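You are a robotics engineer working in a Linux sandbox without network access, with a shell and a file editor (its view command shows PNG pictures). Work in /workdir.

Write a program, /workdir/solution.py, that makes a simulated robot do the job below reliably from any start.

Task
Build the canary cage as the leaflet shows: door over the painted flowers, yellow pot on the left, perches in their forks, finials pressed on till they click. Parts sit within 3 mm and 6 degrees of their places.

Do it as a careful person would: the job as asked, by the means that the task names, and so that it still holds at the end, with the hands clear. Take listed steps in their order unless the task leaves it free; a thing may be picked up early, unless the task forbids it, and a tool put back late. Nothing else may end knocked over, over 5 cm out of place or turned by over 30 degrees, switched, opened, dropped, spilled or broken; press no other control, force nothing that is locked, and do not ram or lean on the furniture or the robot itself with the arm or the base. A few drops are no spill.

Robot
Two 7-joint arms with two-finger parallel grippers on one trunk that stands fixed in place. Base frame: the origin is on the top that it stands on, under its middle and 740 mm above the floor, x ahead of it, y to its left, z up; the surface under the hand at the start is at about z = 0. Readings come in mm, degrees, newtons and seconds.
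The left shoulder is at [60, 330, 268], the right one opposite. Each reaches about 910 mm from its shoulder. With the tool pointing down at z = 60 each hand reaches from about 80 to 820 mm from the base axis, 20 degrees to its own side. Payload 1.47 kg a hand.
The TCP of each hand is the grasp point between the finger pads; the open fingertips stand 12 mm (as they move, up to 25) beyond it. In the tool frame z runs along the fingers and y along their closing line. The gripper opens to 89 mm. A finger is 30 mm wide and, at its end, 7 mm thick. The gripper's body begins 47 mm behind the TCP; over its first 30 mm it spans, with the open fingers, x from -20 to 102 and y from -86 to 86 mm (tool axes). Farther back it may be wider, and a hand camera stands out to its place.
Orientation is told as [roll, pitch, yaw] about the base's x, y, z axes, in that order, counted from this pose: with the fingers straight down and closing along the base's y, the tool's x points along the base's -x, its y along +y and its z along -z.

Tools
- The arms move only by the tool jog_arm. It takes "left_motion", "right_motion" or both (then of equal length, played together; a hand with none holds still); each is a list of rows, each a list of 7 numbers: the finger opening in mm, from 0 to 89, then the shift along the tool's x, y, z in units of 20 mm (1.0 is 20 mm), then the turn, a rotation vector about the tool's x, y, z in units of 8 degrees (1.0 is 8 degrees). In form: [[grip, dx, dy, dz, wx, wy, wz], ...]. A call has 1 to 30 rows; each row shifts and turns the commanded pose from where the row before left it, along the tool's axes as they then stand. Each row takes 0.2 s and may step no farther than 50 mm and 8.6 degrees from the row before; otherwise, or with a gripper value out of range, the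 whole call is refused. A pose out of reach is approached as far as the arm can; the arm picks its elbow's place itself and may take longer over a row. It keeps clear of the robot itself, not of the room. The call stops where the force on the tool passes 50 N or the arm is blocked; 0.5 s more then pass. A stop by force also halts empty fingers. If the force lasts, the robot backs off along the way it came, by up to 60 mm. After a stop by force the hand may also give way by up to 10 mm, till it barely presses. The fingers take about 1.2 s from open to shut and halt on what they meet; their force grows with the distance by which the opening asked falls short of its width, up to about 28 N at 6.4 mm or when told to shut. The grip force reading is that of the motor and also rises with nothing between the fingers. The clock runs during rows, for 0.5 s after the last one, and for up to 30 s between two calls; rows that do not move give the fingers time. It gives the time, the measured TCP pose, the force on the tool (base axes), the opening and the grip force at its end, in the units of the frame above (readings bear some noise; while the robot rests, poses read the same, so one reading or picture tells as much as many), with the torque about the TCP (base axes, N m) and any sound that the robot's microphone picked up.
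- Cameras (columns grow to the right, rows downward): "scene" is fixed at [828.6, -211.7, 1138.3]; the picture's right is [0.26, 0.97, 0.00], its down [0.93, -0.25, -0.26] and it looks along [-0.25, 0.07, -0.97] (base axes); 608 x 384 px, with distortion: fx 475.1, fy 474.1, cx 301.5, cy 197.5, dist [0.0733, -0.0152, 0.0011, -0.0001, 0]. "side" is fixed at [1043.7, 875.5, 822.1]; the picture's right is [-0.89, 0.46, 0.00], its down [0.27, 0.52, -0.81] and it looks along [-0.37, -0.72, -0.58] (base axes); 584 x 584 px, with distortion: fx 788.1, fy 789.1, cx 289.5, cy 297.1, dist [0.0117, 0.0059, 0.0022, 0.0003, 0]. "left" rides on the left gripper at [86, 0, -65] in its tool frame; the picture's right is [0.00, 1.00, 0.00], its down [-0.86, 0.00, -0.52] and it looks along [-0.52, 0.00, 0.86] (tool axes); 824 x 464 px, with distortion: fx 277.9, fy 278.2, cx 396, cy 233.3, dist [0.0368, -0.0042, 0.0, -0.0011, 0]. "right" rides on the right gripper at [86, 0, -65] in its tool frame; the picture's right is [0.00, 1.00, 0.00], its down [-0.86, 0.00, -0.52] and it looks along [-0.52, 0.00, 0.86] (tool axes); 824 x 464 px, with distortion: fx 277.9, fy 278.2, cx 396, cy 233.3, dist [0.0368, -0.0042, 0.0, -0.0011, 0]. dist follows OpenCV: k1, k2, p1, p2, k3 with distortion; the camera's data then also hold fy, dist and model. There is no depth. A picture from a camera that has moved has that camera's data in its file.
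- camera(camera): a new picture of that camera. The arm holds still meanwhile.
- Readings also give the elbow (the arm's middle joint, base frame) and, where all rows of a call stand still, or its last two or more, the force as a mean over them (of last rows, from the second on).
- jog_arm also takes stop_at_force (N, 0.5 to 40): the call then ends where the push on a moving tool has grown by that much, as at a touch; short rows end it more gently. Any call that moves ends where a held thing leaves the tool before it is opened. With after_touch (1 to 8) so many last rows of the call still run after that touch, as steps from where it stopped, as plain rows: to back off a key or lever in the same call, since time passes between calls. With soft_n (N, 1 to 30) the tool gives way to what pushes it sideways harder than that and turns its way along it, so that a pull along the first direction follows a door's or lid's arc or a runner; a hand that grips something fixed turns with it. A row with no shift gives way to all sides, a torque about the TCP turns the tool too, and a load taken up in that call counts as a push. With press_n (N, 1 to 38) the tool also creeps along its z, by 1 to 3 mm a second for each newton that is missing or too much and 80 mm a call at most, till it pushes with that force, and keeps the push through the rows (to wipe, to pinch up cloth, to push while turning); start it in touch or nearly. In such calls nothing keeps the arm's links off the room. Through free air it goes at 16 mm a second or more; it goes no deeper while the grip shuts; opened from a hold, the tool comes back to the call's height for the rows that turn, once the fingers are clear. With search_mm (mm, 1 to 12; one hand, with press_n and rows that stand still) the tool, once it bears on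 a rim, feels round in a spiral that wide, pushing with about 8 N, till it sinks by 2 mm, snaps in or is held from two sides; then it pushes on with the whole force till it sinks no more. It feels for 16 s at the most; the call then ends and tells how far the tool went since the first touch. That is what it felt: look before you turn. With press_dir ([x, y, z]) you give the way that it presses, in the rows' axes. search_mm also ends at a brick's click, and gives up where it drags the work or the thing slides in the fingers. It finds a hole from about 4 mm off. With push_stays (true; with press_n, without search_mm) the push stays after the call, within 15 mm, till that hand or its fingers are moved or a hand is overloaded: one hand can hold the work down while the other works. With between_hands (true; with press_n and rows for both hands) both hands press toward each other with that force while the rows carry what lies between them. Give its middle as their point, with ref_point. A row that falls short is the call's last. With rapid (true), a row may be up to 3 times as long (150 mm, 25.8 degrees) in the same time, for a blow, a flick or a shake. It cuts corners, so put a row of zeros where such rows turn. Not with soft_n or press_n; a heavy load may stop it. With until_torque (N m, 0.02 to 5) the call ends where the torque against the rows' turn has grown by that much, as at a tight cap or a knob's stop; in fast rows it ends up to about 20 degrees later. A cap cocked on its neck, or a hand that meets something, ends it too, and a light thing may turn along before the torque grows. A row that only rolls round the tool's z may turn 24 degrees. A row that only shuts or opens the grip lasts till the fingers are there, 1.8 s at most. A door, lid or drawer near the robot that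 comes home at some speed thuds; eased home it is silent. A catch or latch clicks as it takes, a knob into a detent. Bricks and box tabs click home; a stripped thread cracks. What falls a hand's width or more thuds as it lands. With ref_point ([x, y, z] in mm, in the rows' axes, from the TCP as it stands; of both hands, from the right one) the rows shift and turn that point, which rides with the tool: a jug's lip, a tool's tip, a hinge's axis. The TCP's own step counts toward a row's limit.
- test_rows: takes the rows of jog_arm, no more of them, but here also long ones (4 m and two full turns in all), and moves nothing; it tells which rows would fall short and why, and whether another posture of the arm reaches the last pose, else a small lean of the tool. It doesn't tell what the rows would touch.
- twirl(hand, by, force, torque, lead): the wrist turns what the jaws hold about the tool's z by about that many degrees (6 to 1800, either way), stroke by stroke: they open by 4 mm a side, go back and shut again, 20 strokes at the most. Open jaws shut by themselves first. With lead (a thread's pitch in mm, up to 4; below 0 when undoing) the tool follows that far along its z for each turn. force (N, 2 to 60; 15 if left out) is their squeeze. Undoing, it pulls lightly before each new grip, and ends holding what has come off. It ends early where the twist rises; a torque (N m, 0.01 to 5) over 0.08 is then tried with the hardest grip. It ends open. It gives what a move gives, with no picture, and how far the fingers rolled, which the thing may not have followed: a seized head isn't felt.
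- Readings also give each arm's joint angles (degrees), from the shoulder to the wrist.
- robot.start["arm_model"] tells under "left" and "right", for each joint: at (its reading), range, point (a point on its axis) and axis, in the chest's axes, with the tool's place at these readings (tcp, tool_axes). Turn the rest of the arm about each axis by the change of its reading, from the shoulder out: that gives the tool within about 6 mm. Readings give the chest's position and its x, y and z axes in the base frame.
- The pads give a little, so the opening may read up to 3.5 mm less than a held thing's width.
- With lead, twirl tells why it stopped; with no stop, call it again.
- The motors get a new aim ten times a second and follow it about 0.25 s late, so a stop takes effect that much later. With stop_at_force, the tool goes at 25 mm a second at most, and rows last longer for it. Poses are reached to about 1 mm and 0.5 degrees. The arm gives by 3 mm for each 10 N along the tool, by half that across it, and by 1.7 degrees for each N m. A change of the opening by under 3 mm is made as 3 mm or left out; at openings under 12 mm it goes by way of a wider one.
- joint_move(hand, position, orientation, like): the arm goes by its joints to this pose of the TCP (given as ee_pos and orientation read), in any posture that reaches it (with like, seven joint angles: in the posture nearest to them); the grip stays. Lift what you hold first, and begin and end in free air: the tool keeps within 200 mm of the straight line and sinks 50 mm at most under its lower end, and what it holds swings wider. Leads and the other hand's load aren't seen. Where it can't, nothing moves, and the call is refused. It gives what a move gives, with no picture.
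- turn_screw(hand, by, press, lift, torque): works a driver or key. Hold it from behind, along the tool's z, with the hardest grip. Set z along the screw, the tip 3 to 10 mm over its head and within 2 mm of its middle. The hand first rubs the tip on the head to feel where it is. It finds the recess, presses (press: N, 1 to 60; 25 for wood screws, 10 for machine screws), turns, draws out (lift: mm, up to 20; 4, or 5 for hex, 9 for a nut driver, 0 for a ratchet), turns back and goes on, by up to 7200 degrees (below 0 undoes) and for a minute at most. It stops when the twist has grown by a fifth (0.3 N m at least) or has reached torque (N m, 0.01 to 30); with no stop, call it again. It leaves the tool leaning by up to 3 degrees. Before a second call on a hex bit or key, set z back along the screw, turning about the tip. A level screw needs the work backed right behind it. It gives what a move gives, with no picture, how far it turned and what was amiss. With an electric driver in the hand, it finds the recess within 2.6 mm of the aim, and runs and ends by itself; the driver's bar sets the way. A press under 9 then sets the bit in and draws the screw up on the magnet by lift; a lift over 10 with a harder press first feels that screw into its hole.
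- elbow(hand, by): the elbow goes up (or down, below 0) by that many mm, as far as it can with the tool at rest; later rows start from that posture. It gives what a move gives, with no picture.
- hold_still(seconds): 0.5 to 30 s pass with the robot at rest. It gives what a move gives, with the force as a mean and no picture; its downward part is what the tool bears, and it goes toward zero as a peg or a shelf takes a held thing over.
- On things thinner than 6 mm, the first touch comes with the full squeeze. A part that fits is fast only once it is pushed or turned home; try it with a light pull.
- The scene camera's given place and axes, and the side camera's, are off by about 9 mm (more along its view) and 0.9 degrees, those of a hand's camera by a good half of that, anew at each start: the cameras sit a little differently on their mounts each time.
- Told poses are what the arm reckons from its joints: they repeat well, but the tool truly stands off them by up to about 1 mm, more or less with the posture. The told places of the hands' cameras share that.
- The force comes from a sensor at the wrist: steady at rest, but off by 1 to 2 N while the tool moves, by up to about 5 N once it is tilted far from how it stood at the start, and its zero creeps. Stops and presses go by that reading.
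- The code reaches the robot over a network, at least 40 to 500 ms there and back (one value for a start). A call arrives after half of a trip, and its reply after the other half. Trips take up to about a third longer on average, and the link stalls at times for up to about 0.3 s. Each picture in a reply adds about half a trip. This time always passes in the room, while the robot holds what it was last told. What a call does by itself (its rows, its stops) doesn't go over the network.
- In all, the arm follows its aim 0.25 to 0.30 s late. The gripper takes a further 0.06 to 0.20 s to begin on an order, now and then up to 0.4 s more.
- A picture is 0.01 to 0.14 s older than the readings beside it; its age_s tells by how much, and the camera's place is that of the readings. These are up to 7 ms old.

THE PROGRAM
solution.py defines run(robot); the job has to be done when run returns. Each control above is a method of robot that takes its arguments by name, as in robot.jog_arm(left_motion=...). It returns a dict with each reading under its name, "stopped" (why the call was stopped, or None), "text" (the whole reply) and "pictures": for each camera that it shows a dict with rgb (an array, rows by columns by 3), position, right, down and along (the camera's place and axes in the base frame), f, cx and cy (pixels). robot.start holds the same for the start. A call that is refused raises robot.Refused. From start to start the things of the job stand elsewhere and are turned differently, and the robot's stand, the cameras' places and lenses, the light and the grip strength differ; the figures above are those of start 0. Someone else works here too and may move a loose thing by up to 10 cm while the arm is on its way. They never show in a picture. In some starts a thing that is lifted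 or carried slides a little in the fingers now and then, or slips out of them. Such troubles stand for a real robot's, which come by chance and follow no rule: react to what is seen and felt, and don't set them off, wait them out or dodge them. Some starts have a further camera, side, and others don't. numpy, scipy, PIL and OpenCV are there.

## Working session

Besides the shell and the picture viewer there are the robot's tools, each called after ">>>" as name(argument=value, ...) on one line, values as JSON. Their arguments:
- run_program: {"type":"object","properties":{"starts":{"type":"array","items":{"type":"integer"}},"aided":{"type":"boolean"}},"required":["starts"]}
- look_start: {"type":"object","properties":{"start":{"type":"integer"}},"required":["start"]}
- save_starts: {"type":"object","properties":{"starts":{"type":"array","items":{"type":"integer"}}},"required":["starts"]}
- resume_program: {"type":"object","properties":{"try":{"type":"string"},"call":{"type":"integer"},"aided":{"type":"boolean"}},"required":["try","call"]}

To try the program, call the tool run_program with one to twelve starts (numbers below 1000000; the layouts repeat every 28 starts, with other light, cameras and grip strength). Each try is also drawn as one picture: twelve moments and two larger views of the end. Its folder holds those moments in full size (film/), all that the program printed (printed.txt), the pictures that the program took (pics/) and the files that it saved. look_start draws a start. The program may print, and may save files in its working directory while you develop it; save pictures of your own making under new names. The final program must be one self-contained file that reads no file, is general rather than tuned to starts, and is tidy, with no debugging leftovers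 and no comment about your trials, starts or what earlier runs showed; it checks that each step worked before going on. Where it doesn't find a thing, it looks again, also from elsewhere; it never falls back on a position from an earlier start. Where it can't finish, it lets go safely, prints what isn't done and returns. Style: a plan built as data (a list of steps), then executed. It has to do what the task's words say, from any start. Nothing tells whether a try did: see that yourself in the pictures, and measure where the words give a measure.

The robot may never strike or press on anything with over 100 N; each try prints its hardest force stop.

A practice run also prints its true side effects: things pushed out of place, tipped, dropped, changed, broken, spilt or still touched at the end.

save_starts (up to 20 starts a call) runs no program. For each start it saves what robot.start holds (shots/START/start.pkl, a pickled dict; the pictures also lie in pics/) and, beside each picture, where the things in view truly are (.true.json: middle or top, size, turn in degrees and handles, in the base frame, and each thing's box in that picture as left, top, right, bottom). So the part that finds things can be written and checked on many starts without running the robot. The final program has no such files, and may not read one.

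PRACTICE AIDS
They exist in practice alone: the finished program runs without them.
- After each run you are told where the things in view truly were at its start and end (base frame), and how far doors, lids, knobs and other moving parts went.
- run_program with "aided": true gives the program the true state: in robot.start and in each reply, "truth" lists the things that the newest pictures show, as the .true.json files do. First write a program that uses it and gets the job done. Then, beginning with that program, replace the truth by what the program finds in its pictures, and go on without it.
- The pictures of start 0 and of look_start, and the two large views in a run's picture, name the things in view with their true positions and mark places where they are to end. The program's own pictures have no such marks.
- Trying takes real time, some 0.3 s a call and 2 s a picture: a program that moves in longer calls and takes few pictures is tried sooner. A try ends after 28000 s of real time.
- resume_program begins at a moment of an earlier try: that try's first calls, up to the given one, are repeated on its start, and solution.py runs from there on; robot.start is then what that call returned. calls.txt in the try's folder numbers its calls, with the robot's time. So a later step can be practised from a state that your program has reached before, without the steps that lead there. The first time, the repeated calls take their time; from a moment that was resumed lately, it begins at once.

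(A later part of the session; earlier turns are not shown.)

```bash
cd /workdir && cat src/c_arm.py src/d_plan.py
```

```text
# ---------------------------------------------------------------------------------------- arms

UPPER_ARM, FOREARM, HAND = (52.5, 0, 293), (-77.5, 0, 342.5), (-76, 0, 246.8)
JOINT_LOW = np.array([-150, -70, -1, 43, -150, 14, -166])
JOINT_HIGH = np.array([150, 100, 1, 162, 150, 150, 166])
HOP = np.array([40, 30, 30, 40, 60, 40, 100])      # longest step of each joint in one free move
# Spheres that cover the upper arm and the forearm, each in the frame of its link.
UPPER_SPHERES = np.array([(10, 0, 90, 68), (25, 0, 140, 70), (42, 0, 190, 62), (52, 0, 293, 72)])
FOREARM_SPHERES = np.array([(-40, 0, 70, 66), (-77, 0, 150, 55), (-77, 0, 250, 55), (-77, 0, 342, 68)])


class Kinematics:
    """One arm with its third joint at zero, which keeps the elbow up."""

    def __init__(self, shoulder):
        self.shoulder = np.array(shoulder, float)

    def links(self, q):
        """Poses of upper arm, forearm and tool."""
        upper = shift(*self.shoulder) @ turn(Z, q[..., 0]) @ turn(Y, q[..., 1]) @ turn(Z, q[..., 2])
        fore = upper @ shift(*UPPER_ARM) @ turn(Y, q[..., 3])
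        wrist = fore @ shift(*FOREARM) @ turn(Z, q[..., 4]) @ turn(Y, q[..., 5])
        return upper, fore, wrist @ shift(*HAND) @ turn(Z, q[..., 6] + 180)

    def tool(self, q):
        return self.links(q)[2]

    def joints(self, tools, slack=0.0):
        """Joint angles for tool poses, and whether each is well within reach."""
        one, two = norm(UPPER_ARM), norm(FOREARM)
        lean_one, lean_two = (np.arctan2(link[X], link[Z]) for link in (UPPER_ARM, FOREARM))
        axis = tools[..., :3, Z]
        flange = tools[..., :3, 3] - HAND[Z] * axis - self.shoulder
        forearm = unit(flange * (1, 1, 0))
        for _ in range(14):
            wrist = flange + HAND[X] * unit(forearm - axis * np.sum(forearm * axis, -1)[..., None])
            bend = np.arccos(np.clip((norm(wrist) ** 2 - one ** 2 - two ** 2) / (2 * one * two), -1, 1))
            swing = np.arctan2(wrist[..., Y], wrist[..., X])
            pitch = (np.arctan2(norm(wrist[..., :2]), wrist[..., Z]) - lean_one
                     - np.arctan2(two * np.sin(bend), one + two * np.cos(bend)))
            elbow = bend + lean_one - lean_two
            out = np.sin(pitch + elbow)
            forearm = 0.2 * forearm + 0.8 * np.stack(
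                [out * np.cos(swing), out * np.sin(swing), np.cos(pitch + elbow)], -1)
        fore = turn(Z, np.degrees(swing)) @ turn(Y, np.degrees(pitch + elbow))
        m = np.swapaxes(fore, -1, -2) @ tools @ turn(Z, 180)
        q = np.degrees(np.stack([
            swing, pitch, 0 * swing, elbow, np.arctan2(m[..., 1, 2], m[..., 0, 2]),
            np.arccos(np.clip(m[..., 2, 2], -1, 1)), np.arctan2(m[..., 2, 1], -m[..., 2, 0])], -1))
        reached = norm(self.tool(q)[..., :3, 3] - tools[..., :3, 3]) < 0.5
        return q, reached & np.all((q >= JOINT_LOW - slack) & (q <= JOINT_HIGH + slack), -1)

    def clearance(self, q, hand_spheres, solids):
        """Smallest gap between the solids and the arm with its hand, for each row of q."""
        sets = UPPER_SPHERES, FOREARM_SPHERES, hand_spheres
        points = np.concatenate([apply(link, s[:, :3]) for link, s in zip(self.links(q), sets)], -2)
        radii = np.broadcast_to(np.concatenate([s[:, 3] for s in sets]), points.shape[:-1])
        gaps = points[..., Z] - radii
        for solid in solids:
            reach = np.abs(solid.pose[:3, :3]) @ solid.half + 30
            near = np.all(np.abs(points - solid.pose[:3, 3]) < reach + radii[..., None], -1)
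            gaps[near] = np.minimum(gaps[near], distance_to([solid], points[near]) - radii[near])
        return gaps.min(-1)

    @staticmethod
    def strain(q):
        """A cost for postures that are stretched, twisted or near a singular wrist."""
        return ((np.maximum(66 - q[..., 3], 0) / 18) ** 2 + (np.maximum(35 - q[..., 5], 0) / 15) ** 2
                + (np.maximum(np.abs(q[..., 6]) - 130, 0) / 45) ** 2 + (q[..., 6] / 400) ** 2)

    def climb(self, q, height):
        """Joint angles that lift the tool to a height, drawing it in where reach runs out."""
        tool, path = self.tool(q), [q]
        inward = unit((self.shoulder - tool[:3, 3]) * (1, 1, 0))
        while tool[Z, 3] < height - 1:
            draws = np.arange(0, 80, 6.0)[:, None] * inward + (0, 0, min(30, height - tool[Z, 3]))
            options = shift(*draws.T) @ tool
            angles, reached = self.joints(options)
            reached &= np.abs(angles - path[-1]).max(1) < 45
            if not reached.any():
                break
            tool = options[reached.argmax()]
            path.append(angles[reached.argmax()])
        return path

    def fill(self, waypoints):
        """The way through some joint angles, in steps that fit into one row of motion."""
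        path = [waypoints[0]]
        for a, b in zip(waypoints, waypoints[1:]):
            tools = self.tool(np.linspace(a, b, 13))
            travel = norm(np.diff(tools[:, :3, 3], axis=0)).max() * 12
            spin = max(norm(as_six(step)[3:]) for step in inv(tools[:-1]) @ tools[1:]) * 12
            count = int(np.ceil(max(travel / 32, spin / 7, np.abs(b - a).max() / 10)))
            path += list(np.linspace(a, b, count + 1)[1:])

    def route(self, start, goal, spheres, solids, margin=14.0):
        """A clear way between two postures, as postures going up, across and down; or None."""
        def clear(waypoints, gap):
            path = self.fill(waypoints)
            dense = np.vstack([path, (path[1:] + path[:-1]) / 2])
            return self.clearance(dense, spheres, solids).min() >= gap

        tight = np.minimum(self.clearance(np.array([start, goal]), spheres, solids) - 2, margin)
        lowest = min(self.tool(start)[Z, 3], self.tool(goal)[Z, 3])
        for height in np.arange(lowest, 520, 40):
            up, down = self.climb(start, height), self.climb(goal, height)[::-1]
            if not (clear(up, min(tight[0], 4)) and clear(down, min(tight[1], 4))):
                continue
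            drawn_in = (up[-1] + down[0]) / 2
            drawn_in[[1, 3, 4, 5]] = -10, 85, 0, 105
            for across in ([up[-1], down[0]], [up[-1], drawn_in, down[0]]):
                if clear(across, margin):
                    return up, across, down
        return None


def between(start, goal, step, spin):
    """Poses along the straight way from start to goal, both included."""
    change = as_six(inv(start) @ goal)
    count = max(1, int(np.ceil(max(norm(change[:3]) / step, norm(change[3:]) / spin))))
    return np.array([start @ nudge(change * i / count) for i in range(count + 1)])


class Link:
    """Makes the calls to the robot and keeps its newest readings."""

    def __init__(self, robot):
        self.robot, self.reading = robot, robot.start

    def call(self, control, **arguments):
        try:
            self.reading = getattr(self.robot, control)(**arguments)
        except self.robot.Refused as refusal:
            raise Trouble(f'the robot refused {control}: {refusal}') from None
        return self.reading

    def picture(self, camera):
        return self.robot.camera(camera=camera)['pictures'][camera]


class Arm(Kinematics):
    """One arm of the robot, with its gripper and its camera."""

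    def __init__(self, link, side):
        start = link.robot.start
        super().__init__(np.add(start['arm_model'][side]['point'][0], start['chest position']))
        self.link, self.side = link, side
        self.aim, self.opening = self.pose, 89.0        # as last asked for
        self.correction = np.zeros(9)       # of its camera
        self.load, self.held = None, 0.0    # the part in its fingers, and their opening on it
        sign = np.sign(self.shoulder[Y])
        self.mirror = np.array([-sign, 1, -sign, 1, -sign, 1, -sign])
        self.parking = from_above(320, 460 * sign, 430, 30 * sign)

    def read(self, name):
        return np.array(self.link.reading[f'{self.side}_{name}'], float)

    @property
    def pose(self):
        pose = shift(*self.read('ee_pos'))
        pose[:3, :3] = Rotation.from_euler('xyz', self.read('orientation'), degrees=True).as_matrix()
        return pose @ DOWN

    @property
    def posture(self):
        return self.joints(self.pose)[0]

    @property
    def width(self):
        return float(self.read('grip_width'))

    @property
    def spheres(self):
        if self.load is None:
            return gripper_spheres(self.width)
        return loaded_spheres(self.load.model, self.load.local, self.width)

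    def look(self):
        self.link.call('hold_still', seconds=0.5)
        return View(self.link.picture(self.side), self.correction, self.pose, self.width)

    def move(self, control, aim, **arguments):
        """Makes a call that moves the arm to a pose; tells whether it was stopped on the way."""
        stopped = self.link.call(control, **arguments)['stopped']
        astray = norm((self.pose - aim)[:3, 3]) > 6
        self.aim = self.pose if stopped or astray or 'press_n' in arguments else aim
        if self.load is not None and ('left the tool' in str(stopped) or self.width < self.held / 2):
            raise Slipped(f'it slipped out of the {self.side} hand')
        if stopped and not {'stop_at_force', 'press_n'} & set(arguments):
            raise Trouble(f'the {self.side} arm was stopped: {stopped}')
        return bool(stopped)

    def follow(self, poses, **options):
        """Moves through poses, one row of motion for each; tells whether a touch ended that."""
        for first in range(0, len(poses), 30):
            way = np.array([self.aim, *poses[first:first + 30]])
            rows = [[self.opening, *(as_six(step) / (20, 20, 20, 8, 8, 8)).tolist()]
                    for step in inv(way[:-1]) @ way[1:]]
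            if self.move('jog_arm', way[-1], **{f'{self.side}_motion': rows}, **options):
                return True
        return False

    def glide(self, goal, step=25.0, guard=None):
        """Goes straight to a pose.  With a guard (N), a touch ends the move and True is returned."""
        poses = between(self.aim, goal, step, 5.0)[1:]
        if not self.joints(poses, slack=7)[1].all():
            raise NoWay(f'the {self.side} arm does not reach that far')
        return self.follow(poses, **({'stop_at_force': guard} if guard else {}))

    def grip(self, opening):
        opening = float(np.clip(opening, 0, 89))
        if opening != self.opening:
            self.opening = opening
            self.follow([self.aim] * 3)

    def swing(self, posture):
        """Goes to a posture by the joints, through free air."""
        pose = self.tool(posture)
        angles = Rotation.from_matrix((pose @ DOWN)[:3, :3]).as_euler('xyz', degrees=True)
        self.move('joint_move', pose, hand=self.side, position=pose[:3, 3].tolist(),
                  orientation=angles.tolist(), like=(posture * self.mirror).tolist())

    def travel(self, goal, solids):
        """Goes to a pose by a clear way."""
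        posture, reached = self.joints(goal, slack=3)
        way = self.route(self.posture, posture, self.spheres, solids) if reached else None
        if way is None:
            raise NoWay(f'the {self.side} arm has no clear way')
        up, across, down = way
        self.follow(self.tool(self.fill(up)[1:]))
        for a, b in zip(across, across[1:]):
            hops = int(np.ceil(np.max(np.abs(b - a) / HOP)))
            for hop in np.linspace(a, b, hops + 1)[1:]:
                self.swing(hop)
        self.follow(self.tool(self.fill(down)[1:]))


# ------------------------------------------------------------------------------------ planning

BACK_OFF = 55.0         # how far the open hand stands off a grasp before and after it
LEG_COST = 3.0
REST_SPOTS = ((-132, -118), (135, 20), (135, -110), (130, 110))     # bare places of the kit board


@dataclass
class Seat:
    """A place for a part, and how the part goes in: straight down."""
    holder: Part
    local: np.ndarray
    depth: float                # it is home when it has sunk this far below the rim
    hover: float                # where it is measured, above home
    short: float = 0.0          # the fingers may have to let go this far above home
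    final: bool = True

    @property
    def pose(self):
        return self.holder.pose @ self.local


@dataclass
class Leg:
    """One carry: an arm takes the part, seen as lying at `source`, and puts it on a seat."""
    arm: object
    grasp: Grasp
    source: np.ndarray
    seat: Seat
    goal: np.ndarray


def stances(arm, model, pose, grasps, rise, solids):
    """How well an arm can hold a part at a pose, having come or going up by `rise`.

    Gives a cost for each grasp and each of the part's symmetries; it is infinite where the
    arm does not reach or the hand does not fit.
    """
    tools = pose @ model.symmetry @ np.array([g.tool for g in grasps])[:, None]
    cost = (angle_between(tools[..., :3, Z], np.array([0, 0, -1.0])) / 40) ** 2
    cost[cost > 2.4] = np.inf
    postures = []
    for poses in (shift(z=rise) @ tools, tools, tools @ shift(z=-BACK_OFF)):
        alive = np.isfinite(cost)
        q = np.zeros(cost.shape + (7,))
        q[alive], reached = arm.joints(poses[alive])
        cost[alive] += np.where(reached, arm.strain(q[alive]) / 2, np.inf)
        postures.append(q)
    lifted, at, backed = postures
    cost[np.maximum(np.abs(lifted - at), np.abs(backed - at)).max(-1) > 60] = np.inf
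    openings = np.array([g.opening for g in grasps])[:, None]
    for opening in np.unique(openings):
        for q, tightness in ((at, 1.0), ((at + backed) / 2, 0.3), (backed, 0), (lifted, 0)):
            alive = np.isfinite(cost) & (openings == opening)
            gap = arm.clearance(q[alive], gripper_spheres(opening), solids)
            cost[alive] += np.where(gap > 0, tightness * np.exp(-np.maximum(gap, 0) / 2), np.inf)
    return cost


def loaded_spheres(model, in_hand, width):
    """The spheres of a hand that holds a part."""
    load = np.c_[apply(in_hand, model.spheres[:, :3]), model.spheres[:, 3]]
    return np.vstack([gripper_spheres(width), load])


def rest_seats(model, board, spot):
    """Ways to set a part down on the way, so that it can be taken anew."""
    yaws = range(0, 360, 45)
    if model is POST:
        rests = [turn(Z, yaw) for yaw in yaws]
    elif model.round:
        lying = [rest for rest in model.rests if rest[Z, Z] < 0.5 and rest[Z, Z] > -0.5]
        rests = [rest for rest in model.rests if rest[Z, Z] > 0.5]
        rests += [turn(Z, yaw) @ rest for rest in lying for yaw in yaws]
    else:
        rests = []
    return [Seat(board, shift(*spot, MAT_TOP) @ rest, 0, 30, 3.5 * (model is FINIAL), final=False)
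            for rest in rests]


def plan_leg(arms, part, seat, board, solids):
    """The first carry of the cheapest chain of up to three that brings a part to its seat."""
    model, grasps = part.model, part.model.grasps
    own = np.array([g.cost for g in grasps])

    def table(pose, rise):
        return np.array([stances(arm, model, pose, grasps, rise, solids) for arm in arms])

    def putting(stop):
        costs = table(shift(z=stop.short) @ stop.pose, stop.hover - stop.short)
        if stop.final:
            costs[:, [not g.steady for g in grasps]] = np.inf
        return costs

    def carry(take, put):
        return take.min(2) + put.min(2) + own + LEG_COST

    def feasible(choices):
        """The cheapest of (cost of the rest, seat, table) that has a clear way through the air."""
        totals = np.array([carry(here, put) + rest for rest, _, put in choices])
        for index in np.argsort(totals, axis=None)[:12]:
            c, a, g = np.unravel_index(index, totals.shape)
            if np.isfinite(totals[c, a, g]):
                _, stop, put = choices[c]
                leg = Leg(arms[a], grasps[g], part.pose @ model.symmetry[here[a, g].argmin()],
                          stop, stop.pose @ model.symmetry[put[a, g].argmin()])
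                ends = np.array([shift(z=model.lift) @ leg.source, shift(z=stop.hover) @ leg.goal])
                start, end = leg.arm.joints(ends @ leg.grasp.tool)[0]
                spheres = loaded_spheres(model, inv(leg.grasp.tool), leg.grasp.width)
                if leg.arm.route(start, end, spheres, solids) is not None:
                    return leg, totals[c, a, g]
        return None, np.inf

    here, home = table(part.pose, model.lift), putting(seat)
    best, best_cost = feasible([(0.0, seat, home)])
    for spot in REST_SPOTS if np.isfinite(here).any() and np.isfinite(home).any() else ():
        if best_cost < 2 * LEG_COST + 2:
            break
        stops = [stop for stop in rest_seats(model, board, spot) if is_free(model, stop.pose, solids)]
        if not stops:
            continue
        puts = [putting(stop) for stop in stops]
        takes = [table(stop.pose, model.lift) for stop in stops]
        last = [carry(take, home).min() for take in takes]
        rest = [min(direct, min(carry(take, put).min() + more for put, more in zip(puts, last)))
                for take, direct in zip(takes, last)]
        leg, cost = feasible(list(zip(rest, stops, puts)))
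        if cost < best_cost:
            best, best_cost = leg, cost
        if leg is not None:
            break
    return best


def is_free(model, pose, solids):
    """Whether a part could stand at a pose with room round it."""
    points = apply(pose, model.spheres[:, :3])
    points[:, Z] = np.maximum(points[:, Z], MAT_TOP + 9)
    beside = [s for s in solids if s.pose[Z, 3] + s.half[Z] > MAT_TOP + 2]
    return np.all(distance_to(beside, points) > model.spheres[:, 3] + 6)


def viewpoints(arm, points, distances, solids, screens, gap):
    """Tool poses from which the hand's camera looks at the points, with its rays and their costs."""
    sight = np.array([-np.sin(np.radians(22)), 0, np.cos(np.radians(22))])
    rows = grid(range(0, 360, 20), (-15, 0, 20, 35), (-20, 0, 20), distances)
    yaw, pitch, roll, distance = rows.T
    back = -EYE[:3, 3] - distance[:, None] * sight
    tools = from_above(*points.mean(0), yaw, pitch) @ turn(X, roll) @ shift(*back.T)
    q, reached = arm.joints(tools)
    reached[reached] = arm.clearance(q[reached], arm.spheres, solids) > gap
    tools, q, rows = tools[reached], q[reached], rows[reached]
    rays = tools[:, :3, :3] @ sight
    hidden = [hidden_by(screens, points, (tool @ EYE)[:3, 3]).mean() for tool in tools]
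    cost = (arm.strain(q) + 8 * np.array(hidden) + 3 * (rows[:, 3] / distances[0] - 1)
            + (rows[:, 2] / 30) ** 2 + (rows[:, 1] / 45) ** 2 + norm(q - arm.posture) / 200
            + (angle_between(rays, np.array([0, 0, -1.0])) / 35) ** 2)
    return tools, rays, cost
```

```bash
cd /workdir && cat src/e_look.py src/f_work.py
```

```text
# ------------------------------------------------------------------------------- finding things

SURE = 0.8              # score from which a loose thing counts as recognised
ON_TABLE = (4, 4, 0.5, 0.2, 0.2, 2)     # how far the pose of a big, flat thing may be off
FINIALS = [f'finial {i + 1}' for i in range(4)]


class Room:
    """What the robot knows of the things round it, and its ways of finding them."""

    def __init__(self, robot):
        self.link = Link(robot)
        self.arms = [Arm(self.link, side) for side in ('left', 'right')]
        models = {'leaflet': leaflet_model(), 'base': base_model(), 'board': board_model(),
                  'mat': mat_model(), 'roof': roof_model(), 'tray': tray_model(),
                  'yellow pot': pot_model('yellow'), 'blue pot': pot_model('blue'),
                  **{name: model for name, model, _ in RACKED}, **dict.fromkeys(FINIALS, FINIAL)}
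        self.parts = {name: Part(name, model) for name, model in models.items()}
        self.base, self.board, self.mat = (self.parts[name] for name in ('base', 'board', 'mat'))
        self.scene_correction = np.zeros(9)
        self.fence = []

    def screens(self, *but):
        """The solids that hide things, without those of some parts."""
        return [solid for part in self.parts.values() if part.known and part not in but
                for solid in part.solids(opaque=True)]

    def obstacles(self, *but):
        """The solids that the arms must keep clear of."""
        loads = [arm.load for arm in self.arms]
        return self.fence + [solid for part in self.parts.values()
                             if part.known and part not in (*but, *loads) for solid in part.solids()]

    def nearest_arm(self, point):
        return min(self.arms, key=lambda arm: norm(point - arm.shoulder))

    def park(self, *arms):
        for arm in arms:
            if norm(as_six(inv(arm.parking) @ arm.pose)) > 10:
                arm.travel(arm.parking, self.obstacles())

    def move(self, arm, tool):
        """Brings one hand to a pose, with the other out of the way."""
        self.park(*[other for other in self.arms if other is not arm])
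        arm.travel(tool, self.obstacles())

    def tour(self, arm, points, distances, count, but=(), apart=35.0, gap=25.0):
        """Looks at some points from several sides; yields each view while the hand is there."""
        tools, rays, cost = viewpoints(arm, points, distances, self.obstacles(), self.screens(*but), gap)
        novelty = np.full(len(tools), apart)
        for _ in range(count + 4):
            if count == 0 or not np.isfinite(cost).any():
                return
            best = np.argmin(cost - novelty / 7)
            try:
                self.move(arm, tools[best])
            except NoWay:
                cost[norm(tools[:, :3, 3] - tools[best, :3, 3]) < 50] = np.inf
                continue
            spin = angle_between(tools[:, :3, X], tools[best, :3, X]) * (apart > 45)
            novelty = np.minimum(novelty, angle_between(rays, rays[best]) + spin / 2)
            count -= 1
            yield arm.look()

    def scene(self):
        self.park(*self.arms)
        return View(self.link.picture('scene'), self.scene_correction)

    def raise_arms(self):
        """Takes the hands straight up and aside, so that the scene camera sees the table."""
        for arm in self.arms:
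            pose = arm.pose
            pose[Z, 3] = max(pose[Z, 3], arm.parking[Z, 3])
            arm.follow(between(arm.aim, pose, 30, 5)[1:])
            arm.swing(arm.joints(arm.parking)[0])

    def find_big_things(self):
        """Finds the leaflet, the roof, the base, the kit board and the mat from afar."""
        view = self.scene()
        for name in ('leaflet', 'roof', 'base', 'board', 'mat'):
            part = self.parts[name]
            found = detect([view], part.model, self.board.solids() if part is self.mat else [])
            if not found or found[0][0] < 0.3:
                raise Trouble(f'the {name} is not to be seen')
            part.pose = fit([view], part.model, found[0][1], self.screens(part), ON_TABLE).pose
        for name, _, local in RACKED:
            self.parts[name].put(self.board.pose @ local, self.board)
        outward = (self.mat.middle - self.board.middle)[:2]
        edge = flat(*self.mat.middle[:2], 0, np.degrees(np.arctan2(outward[Y], outward[X])))
        self.fence = [box(200, 2000, 0, 1000, x=410).moved(edge)]

    def calibrate_cameras(self):
        """Calibrates each hand's camera on the base, and shifts the scene camera to agree."""
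        from_afar = self.base.pose
        for arm in self.arms:
            for _ in range(3):
                sockets = apply(self.base.pose, corners(210, 140, BASE_TOP + 1))
                views = list(self.tour(arm, sockets, (260, 320, 380), 5, [self.base], 90.0, 40.0))
                if len(views) < 3:
                    raise Trouble(f'the {arm.side} hand gets no view of the base')
                correction, pose, misfit = calibrate(views, self.base)
                if misfit < 0.3:
                    break
                self.find_big_things()
            else:
                raise Trouble(f'the {arm.side} camera could not be calibrated')
            arm.correction, self.base.pose = correction, pose
        error = (self.base.pose - from_afar)[:3, 3]
        for name in ('leaflet', 'roof', 'board', 'mat'):
            self.parts[name].pose = shift(*error) @ self.parts[name].pose
        self.scene_correction[:3] += self.scene().told[:3, :3].T @ error

    def find_front(self):
        """Turns the base's frame so that the painted flowers are on its -y side."""
        options = []
        for arm, twin in itertools.product(self.arms, self.base.pose @ HALF_TURN):
            points = apply(twin, grid((-75, -28, 0, 28, 75), [-91], (13, 23)))
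            tools, rays, cost = viewpoints(arm, points, (220, 280, 340), self.obstacles(), self.screens(), 25)
            cost = cost + 40 * np.maximum(0.45 - rays @ twin[:3, Y], 0)
            options += [(cost[i], arm, tools[i], twin) for i in np.argsort(cost)[:4]]
        for _, arm, tool, twin in sorted(options, key=lambda option: option[0]):
            try:
                self.move(arm, tool)
            except NoWay:
                continue
            view = arm.look()
            twin = fit([view], self.base.model, twin, self.screens(self.base), ON_TABLE).pose
            contrast = flower_contrast(view, twin, self.screens(self.base))
            if contrast is not None and not 0.3 < contrast < 0.7:
                self.base.pose = twin if contrast > 0.5 else twin @ turn(Z, 180)
                return
        raise Trouble('the painted flowers are not to be seen')

    def survey_mats(self):
        """Measures the kit board and the mat from close by, and finds what lies loose on them."""
        for top, names in ((self.board, ['yellow pot', 'blue pot']), (self.mat, ['roof', 'tray', *FINIALS])):
            arm = self.nearest_arm(top.middle)
            outward = unit((top.middle - arm.shoulder) * (1, 1, 0))
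            points = top.middle + 70 * outward + grid((-60, 60), (-60, 60), [10])
            riders = [part for part in self.parts.values() if part.holder is top]
            views = list(self.tour(arm, points, (300, 360), 2))
            top.pose = fit(views, top.model, top.pose, self.screens(top, *riders), ON_TABLE,
                           riders=[(part.model, part.local) for part in riders]).pose
            for part in (self.parts[name] for name in names):
                near, radius = (part.middle, 40) if part.known else (top.middle, 300)
                self.recognise(part, views, near, radius)

    def recognise(self, part, views, near, radius, guesses=()):
        """Looks for a part in some pictures, and notes its pose if it is there."""
        by_cage = distance_to(self.base.solids(), near * (1, 1, 0)) < radius
        grounds = (TRAY_FLOOR, BASE_TOP) if by_cage else ()
        found = views and recognise(views, part.model, self.screens(part), near, radius, grounds, guesses)
        if not found or found[0][0] < SURE:
            return False
        part.put(found[0][1].pose)
        return True

    def inspect(self, part, near, radius, guesses=()):
        """Looks for a part near a place, from two sides."""
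        reach = max(170, 1.1 * part.model.size, 2 * radius)
        points = near + grid((-8, 8), (-8, 8), [5])
        views = list(self.tour(self.nearest_arm(near), points, reach * np.array([1, 1.3, 1.6]), 2, [part]))
        if part.model is FINIAL and views:
            self.mat.pose = fit(views, self.mat.model, self.mat.pose, self.screens(self.mat),
                                (1.5, 1.5, 0.3, 0.1, 0.1, 0.4)).pose
        return self.recognise(part, views, near, radius, guesses)

    def locate(self, part, guesses=()):
        """Finds a part: where it last was, then round there, then anywhere on the table."""
        if part.known:
            last = part.middle
            if self.inspect(part, last, 15, [part.pose, *guesses]):
                return
            last[Z] = 25
            if self.inspect(part, last, 140, guesses) and self.inspect(part, part.middle, 15, [part.pose]):
                return
        part.holder = part.local = None
        for score, pose in detect([self.scene()], part.model, self.screens(), count=2)[:3]:
            if score > 0.25 and self.inspect(part, apply(pose, part.model.middle[None])[0], 45):
                return
        along = self.mat.middle - self.board.middle
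        for share, out in grid((0, 1, 0.5, -0.2, 1.2), (110, -60, -230)):
            place = self.board.middle + share * along + out * unit(np.cross((0, 0, 1), along))
            views = list(self.tour(self.nearest_arm(place), place[None], (330, 400), 1))
            if self.recognise(part, views, place, 220) and self.inspect(part, part.middle, 25):
                return
        part.holder = part.local = None
        raise Lost(f'the {part.name} is not to be found')


# ------------------------------------------------------------------------------------ building

TOUCH = 6.0             # N, at which a guarded move ends
PRESS = 38.0            # N, for the finials
IN_RACK = (2.5, 2.5, 0.8, 1.2, 1.2, 1.5)
SEEN = 0.45             # least support for a fit of something whose place is about known


class Builder(Room):
    """Takes the parts and fits them into the cage."""

    def measure_cage(self, views):
        """Measures the base again, together with the posts and the roof where they are on it."""
        riders = [part for part in self.parts.values()
                  if part.holder is self.base and (part.model is POST or part.name == 'roof')]
        found = fit(views, self.base.model, self.base.pose, self.screens(self.base, *riders),
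                    (3, 3, 0.7, 0.15, 0.15, 1), riders=[(part.model, part.local) for part in riders])
        if found.count > 40 and found.support > SEEN:
            self.base.pose = found.pose
        return found

    def measure_load(self, arm, view):
        """Measures how the part sits in the fingers; gives how far its farthest point had moved."""
        part, before = arm.load, arm.load.pose
        found = fit([view], part.model, before, self.screens(part), part.model.play, arm.pose)
        if found.support < SEEN:
            found = fit([view], part.model, before, self.screens(part), np.multiply(part.model.play, 3), arm.pose)
        if found.support < SEEN:
            raise Trouble(f'the {part.name} is not seen in the hand')
        part.pose = nearest_twin(part.model, found.pose, before)
        return displacement(part.model, before, part.pose)

    def look_again(self, arm, part):
        """Measures a part that the open hand is near; gives how far it is off where it was."""
        loose = (3, 3, 0.7, 0.5, 0.5, 200 / part.model.size)
        spread, frame = (loose, None) if part.holder is None else (IN_RACK, part.pose)
        found, before = fit([arm.look()], part.model, part.pose, self.screens(part), spread, frame), part.pose
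        if found.support < SEEN:
            raise Trouble(f'the {part.name} is not where it was')
        part.pose = nearest_twin(part.model, found.pose, before)
        return displacement(part.model, before, part.pose)

    def take(self, part, leg):
        """Grips a part and lifts it, looking at it again from above and with the fingers round it."""
        arm, grasp = leg.arm, leg.grasp
        hold = inv(part.pose) @ leg.source @ grasp.tool
        arm.grip(min(grasp.opening, arm.opening))
        self.move(arm, part.pose @ hold @ shift(z=-BACK_OFF))
        arm.grip(grasp.opening)
        self.look_again(arm, part)
        tool = part.pose @ hold
        arm.glide(tool @ shift(z=-BACK_OFF))
        try:
            if arm.glide(tool @ shift(z=-9), 5, TOUCH) or arm.glide(tool, 2, TOUCH):
                if norm((tool - arm.pose)[:3, 3]) > 3:
                    raise Trouble(f'the fingers met something on the way to the {part.name}')
                arm.glide(arm.pose @ shift(z=-2))
            if self.look_again(arm, part) > 5:
                raise Trouble(f'the {part.name} has moved')
            off = inv(arm.pose) @ part.pose @ hold
            arm.grip(grasp.width - 8)
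            if abs(arm.width - grasp.width) > min(3, grasp.width / 2):
                raise Trouble(f'the fingers did not get hold of the {part.name}')
        except Trouble:
            arm.grip(grasp.opening)
            arm.glide(tool @ shift(z=-BACK_OFF))
            raise
        part.put(arm.pose @ shift(off[X, 3], 0, off[Z, 3]) @ inv(grasp.tool), arm)
        arm.load, arm.held = part, arm.width
        arm.glide(shift(z=part.model.lift) @ arm.aim, 8)

    def aim(self, arm, seat):
        """Brings the part over its seat, by pictures that show both."""
        part = arm.load
        for _ in range(4):
            view = arm.look()
            self.measure_load(arm, view)
            if seat.final:
                cage = self.measure_cage([view])
                if cage.count > 40 and cage.support < SEEN:
                    raise Trouble('the cage is not where it was')
            over = shift(z=seat.hover) @ nearest_twin(part.model, seat.pose, part.pose)
            error = displacement(part.model, over, part.pose)
            arm.glide(over @ inv(part.local))
            if error < 1.5:
                break

    def lower(self, arm, seat):
        """Lowers the part onto its seat; tells whether it went in."""
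        part = arm.load
        goal = nearest_twin(part.model, seat.pose, part.pose)

        def tool(height):
            return shift(z=height) @ goal @ inv(part.local)

        arm.glide(tool(seat.depth + 4))
        if seat.depth > 20:
            if arm.glide(tool(seat.depth - 12), 1.5, TOUCH):
                return False
            if self.measure_load(arm, arm.look()) > 3:
                return False
            arm.glide(tool(6), 4, 2 * TOUCH)
        arm.glide(tool(seat.short - 2), 1.5, TOUCH)
        self.measure_load(arm, arm.look())
        return not seat.final or displacement(part.model, goal, part.pose) < min(seat.short + 3.5, seat.depth - 2.5)

    def press(self, arm):
        """Presses straight down, hard; tells whether something clicked."""
        down = arm.pose[:3, :3].T @ (0, 0, -1)
        arm.follow([arm.aim] * 12, press_n=PRESS, press_dir=down.tolist())
        return 'click' in self.link.reading['text']

    def put(self, part, leg):
        """Carries the part to its seat, fits it there and lets go."""
        arm, seat = leg.arm, leg.seat
        self.move(arm, shift(z=seat.hover) @ leg.goal @ inv(part.local))
        for _ in range(4):
            self.aim(arm, seat)
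            if self.lower(arm, seat):
                break
            arm.glide(shift(z=seat.hover + (seat.pose - part.pose)[Z, 3]) @ arm.aim, 8)
        else:
            raise Trouble(f'the {part.name} does not go in')
        if seat.final and part.model is FINIAL:
            self.press(arm)
        part.put(nearest_twin(part.model, seat.pose, part.pose))
        arm.load = None
        arm.grip(leg.grasp.opening)
        arm.glide(arm.aim @ shift(z=-BACK_OFF), 12)

    def sits_right(self, part, seat, views):
        """Whether the pictures show a part at its place in the cage; if so, it rides on the base."""
        self.measure_cage(views)
        goal = nearest_twin(part.model, seat.pose, part.pose)
        found = fit(views, part.model, goal, self.screens(part), (2, 2, 1.5, 2, 2, 2))
        middles = apply(np.array([goal, found.pose]), part.model.middle[None])[:, 0]
        right = (found.support > SEEN and norm(middles[0] - middles[1]) < 2.5
                 and norm(as_six(inv(goal) @ nearest_twin(part.model, found.pose, goal))[3:]) < 4)
        part.put(goal if right else part.pose, self.base if right else None)
        return right

    def verify(self, part, seat):
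        """Looks at a part's place from two sides."""
        middle = apply(seat.pose, part.model.middle[None])
        reach = max(170, 1.1 * part.model.size) * np.array([1, 1.3, 1.6])
        views = list(self.tour(self.nearest_arm(middle[0]), middle, reach, 2, [part]))
        return bool(views) and self.sits_right(part, seat, views)

    def recover(self, part):
        """Gets the hands free after a mishap."""
        for arm in self.arms:
            if arm.load is None:
                continue
            if arm.width < arm.held / 2:
                part.put(part.pose)
                arm.load = None
                arm.grip(arm.held + 12)
                arm.glide(arm.aim @ shift(z=-25))
            else:
                raise Lost('still holding')

    def fit_part(self, name, seat):
        """Brings one part to its seat, setting it down on the way where it needs another grasp."""
        part, guesses, trouble = self.parts[name], [], None
        for _ in range(8):
            try:
                if part.holder is None or guesses:
                    self.locate(part, guesses)
                    if displacement(part.model, seat.pose, part.pose) < 6 and self.verify(part, seat):
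                        return
                guesses = [part.pose, seat.pose]
                leg = plan_leg(self.arms, part, seat, self.board, self.obstacles(part))
                if leg is None:
                    raise Lost(f'no grasp brings the {name} to its place')
                self.take(part, leg)
                self.put(part, leg)
                if leg.seat.final and (self.sits_right(part, seat, [leg.arm.look()]) or self.verify(part, seat)):
                    return
            except Lost:
                raise
            except Trouble as error:
                trouble = error
                self.recover(part)
        raise trouble or Trouble(f'the {name} does not sit right')


def displacement(model, pose, other):
    """How far the farthest point of a part is moved from one pose to the other."""
    points = model.spheres[:, :3]
    return norm(apply(pose, points) - apply(nearest_twin(model, other, pose), points)).max()


# ------------------------------------------------------------------------------------- the job

def make_plan(builder):
    """The job as a list of steps: what each brings about, its action and the action's arguments."""
    def fit_step(name, local, depth, hover, short=0.0):
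        return f'{name} fitted', builder.fit_part, (name, Seat(builder.base, local, depth, hover, short))

    return [
        ('arms out of the view', builder.raise_arms, ()),
        ('base and kit found', builder.find_big_things, ()),
        ('cameras calibrated', builder.calibrate_cameras, ()),
        ('front of the base found', builder.find_front, ()),
        ('loose parts found', builder.survey_mats, ()),
        fit_step('tray', shift(z=24), 10, 25, 6.5),
        fit_step('yellow pot', shift(-55, 0, TRAY_FLOOR), 9, 24),
        fit_step('blue pot', shift(55, 0, TRAY_FLOOR), 9, 24),
        *[fit_step(f'post {i + 1}', flat(*SOCKETS[i], 10, 90 * i), 24, 38) for i in range(4)],
        fit_step('back panel', flat(0, 70, BASE_TOP, 180), 141, 168),
        fit_step('end panel 1', flat(-105, 0, BASE_TOP, 90), 141, 168),
        fit_step('end panel 2', flat(105, 0, BASE_TOP, 90), 141, 168),
        fit_step('door panel', flat(0, -70, BASE_TOP, 0), 141, 168),
        *[fit_step(f'perch {i + 1}', flat(x, 0, 107, 90) @ turn(Y, -90), 8, 88) for i, x in enumerate((-44, 44))],
        fit_step('roof', shift(z=POST_TOP), 19, 34),
        *[fit_step(name, shift(*socket, ROOF_TOP), 12, 26, 6) for name, socket in zip(FINIALS, SOCKETS)],
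        ('hands clear', builder.park, builder.arms),
    ]


def run(robot):
    builder = Builder(robot)
    plan = make_plan(builder)
    for index, (_, action, arguments) in enumerate(plan):
        try:
            action(*arguments)
        except Trouble as trouble:
            print(f'Stopped: {trouble}.  Not done:', ', '.join(step[0] for step in plan[index:]))
            return
    print('The cage is built.')
```

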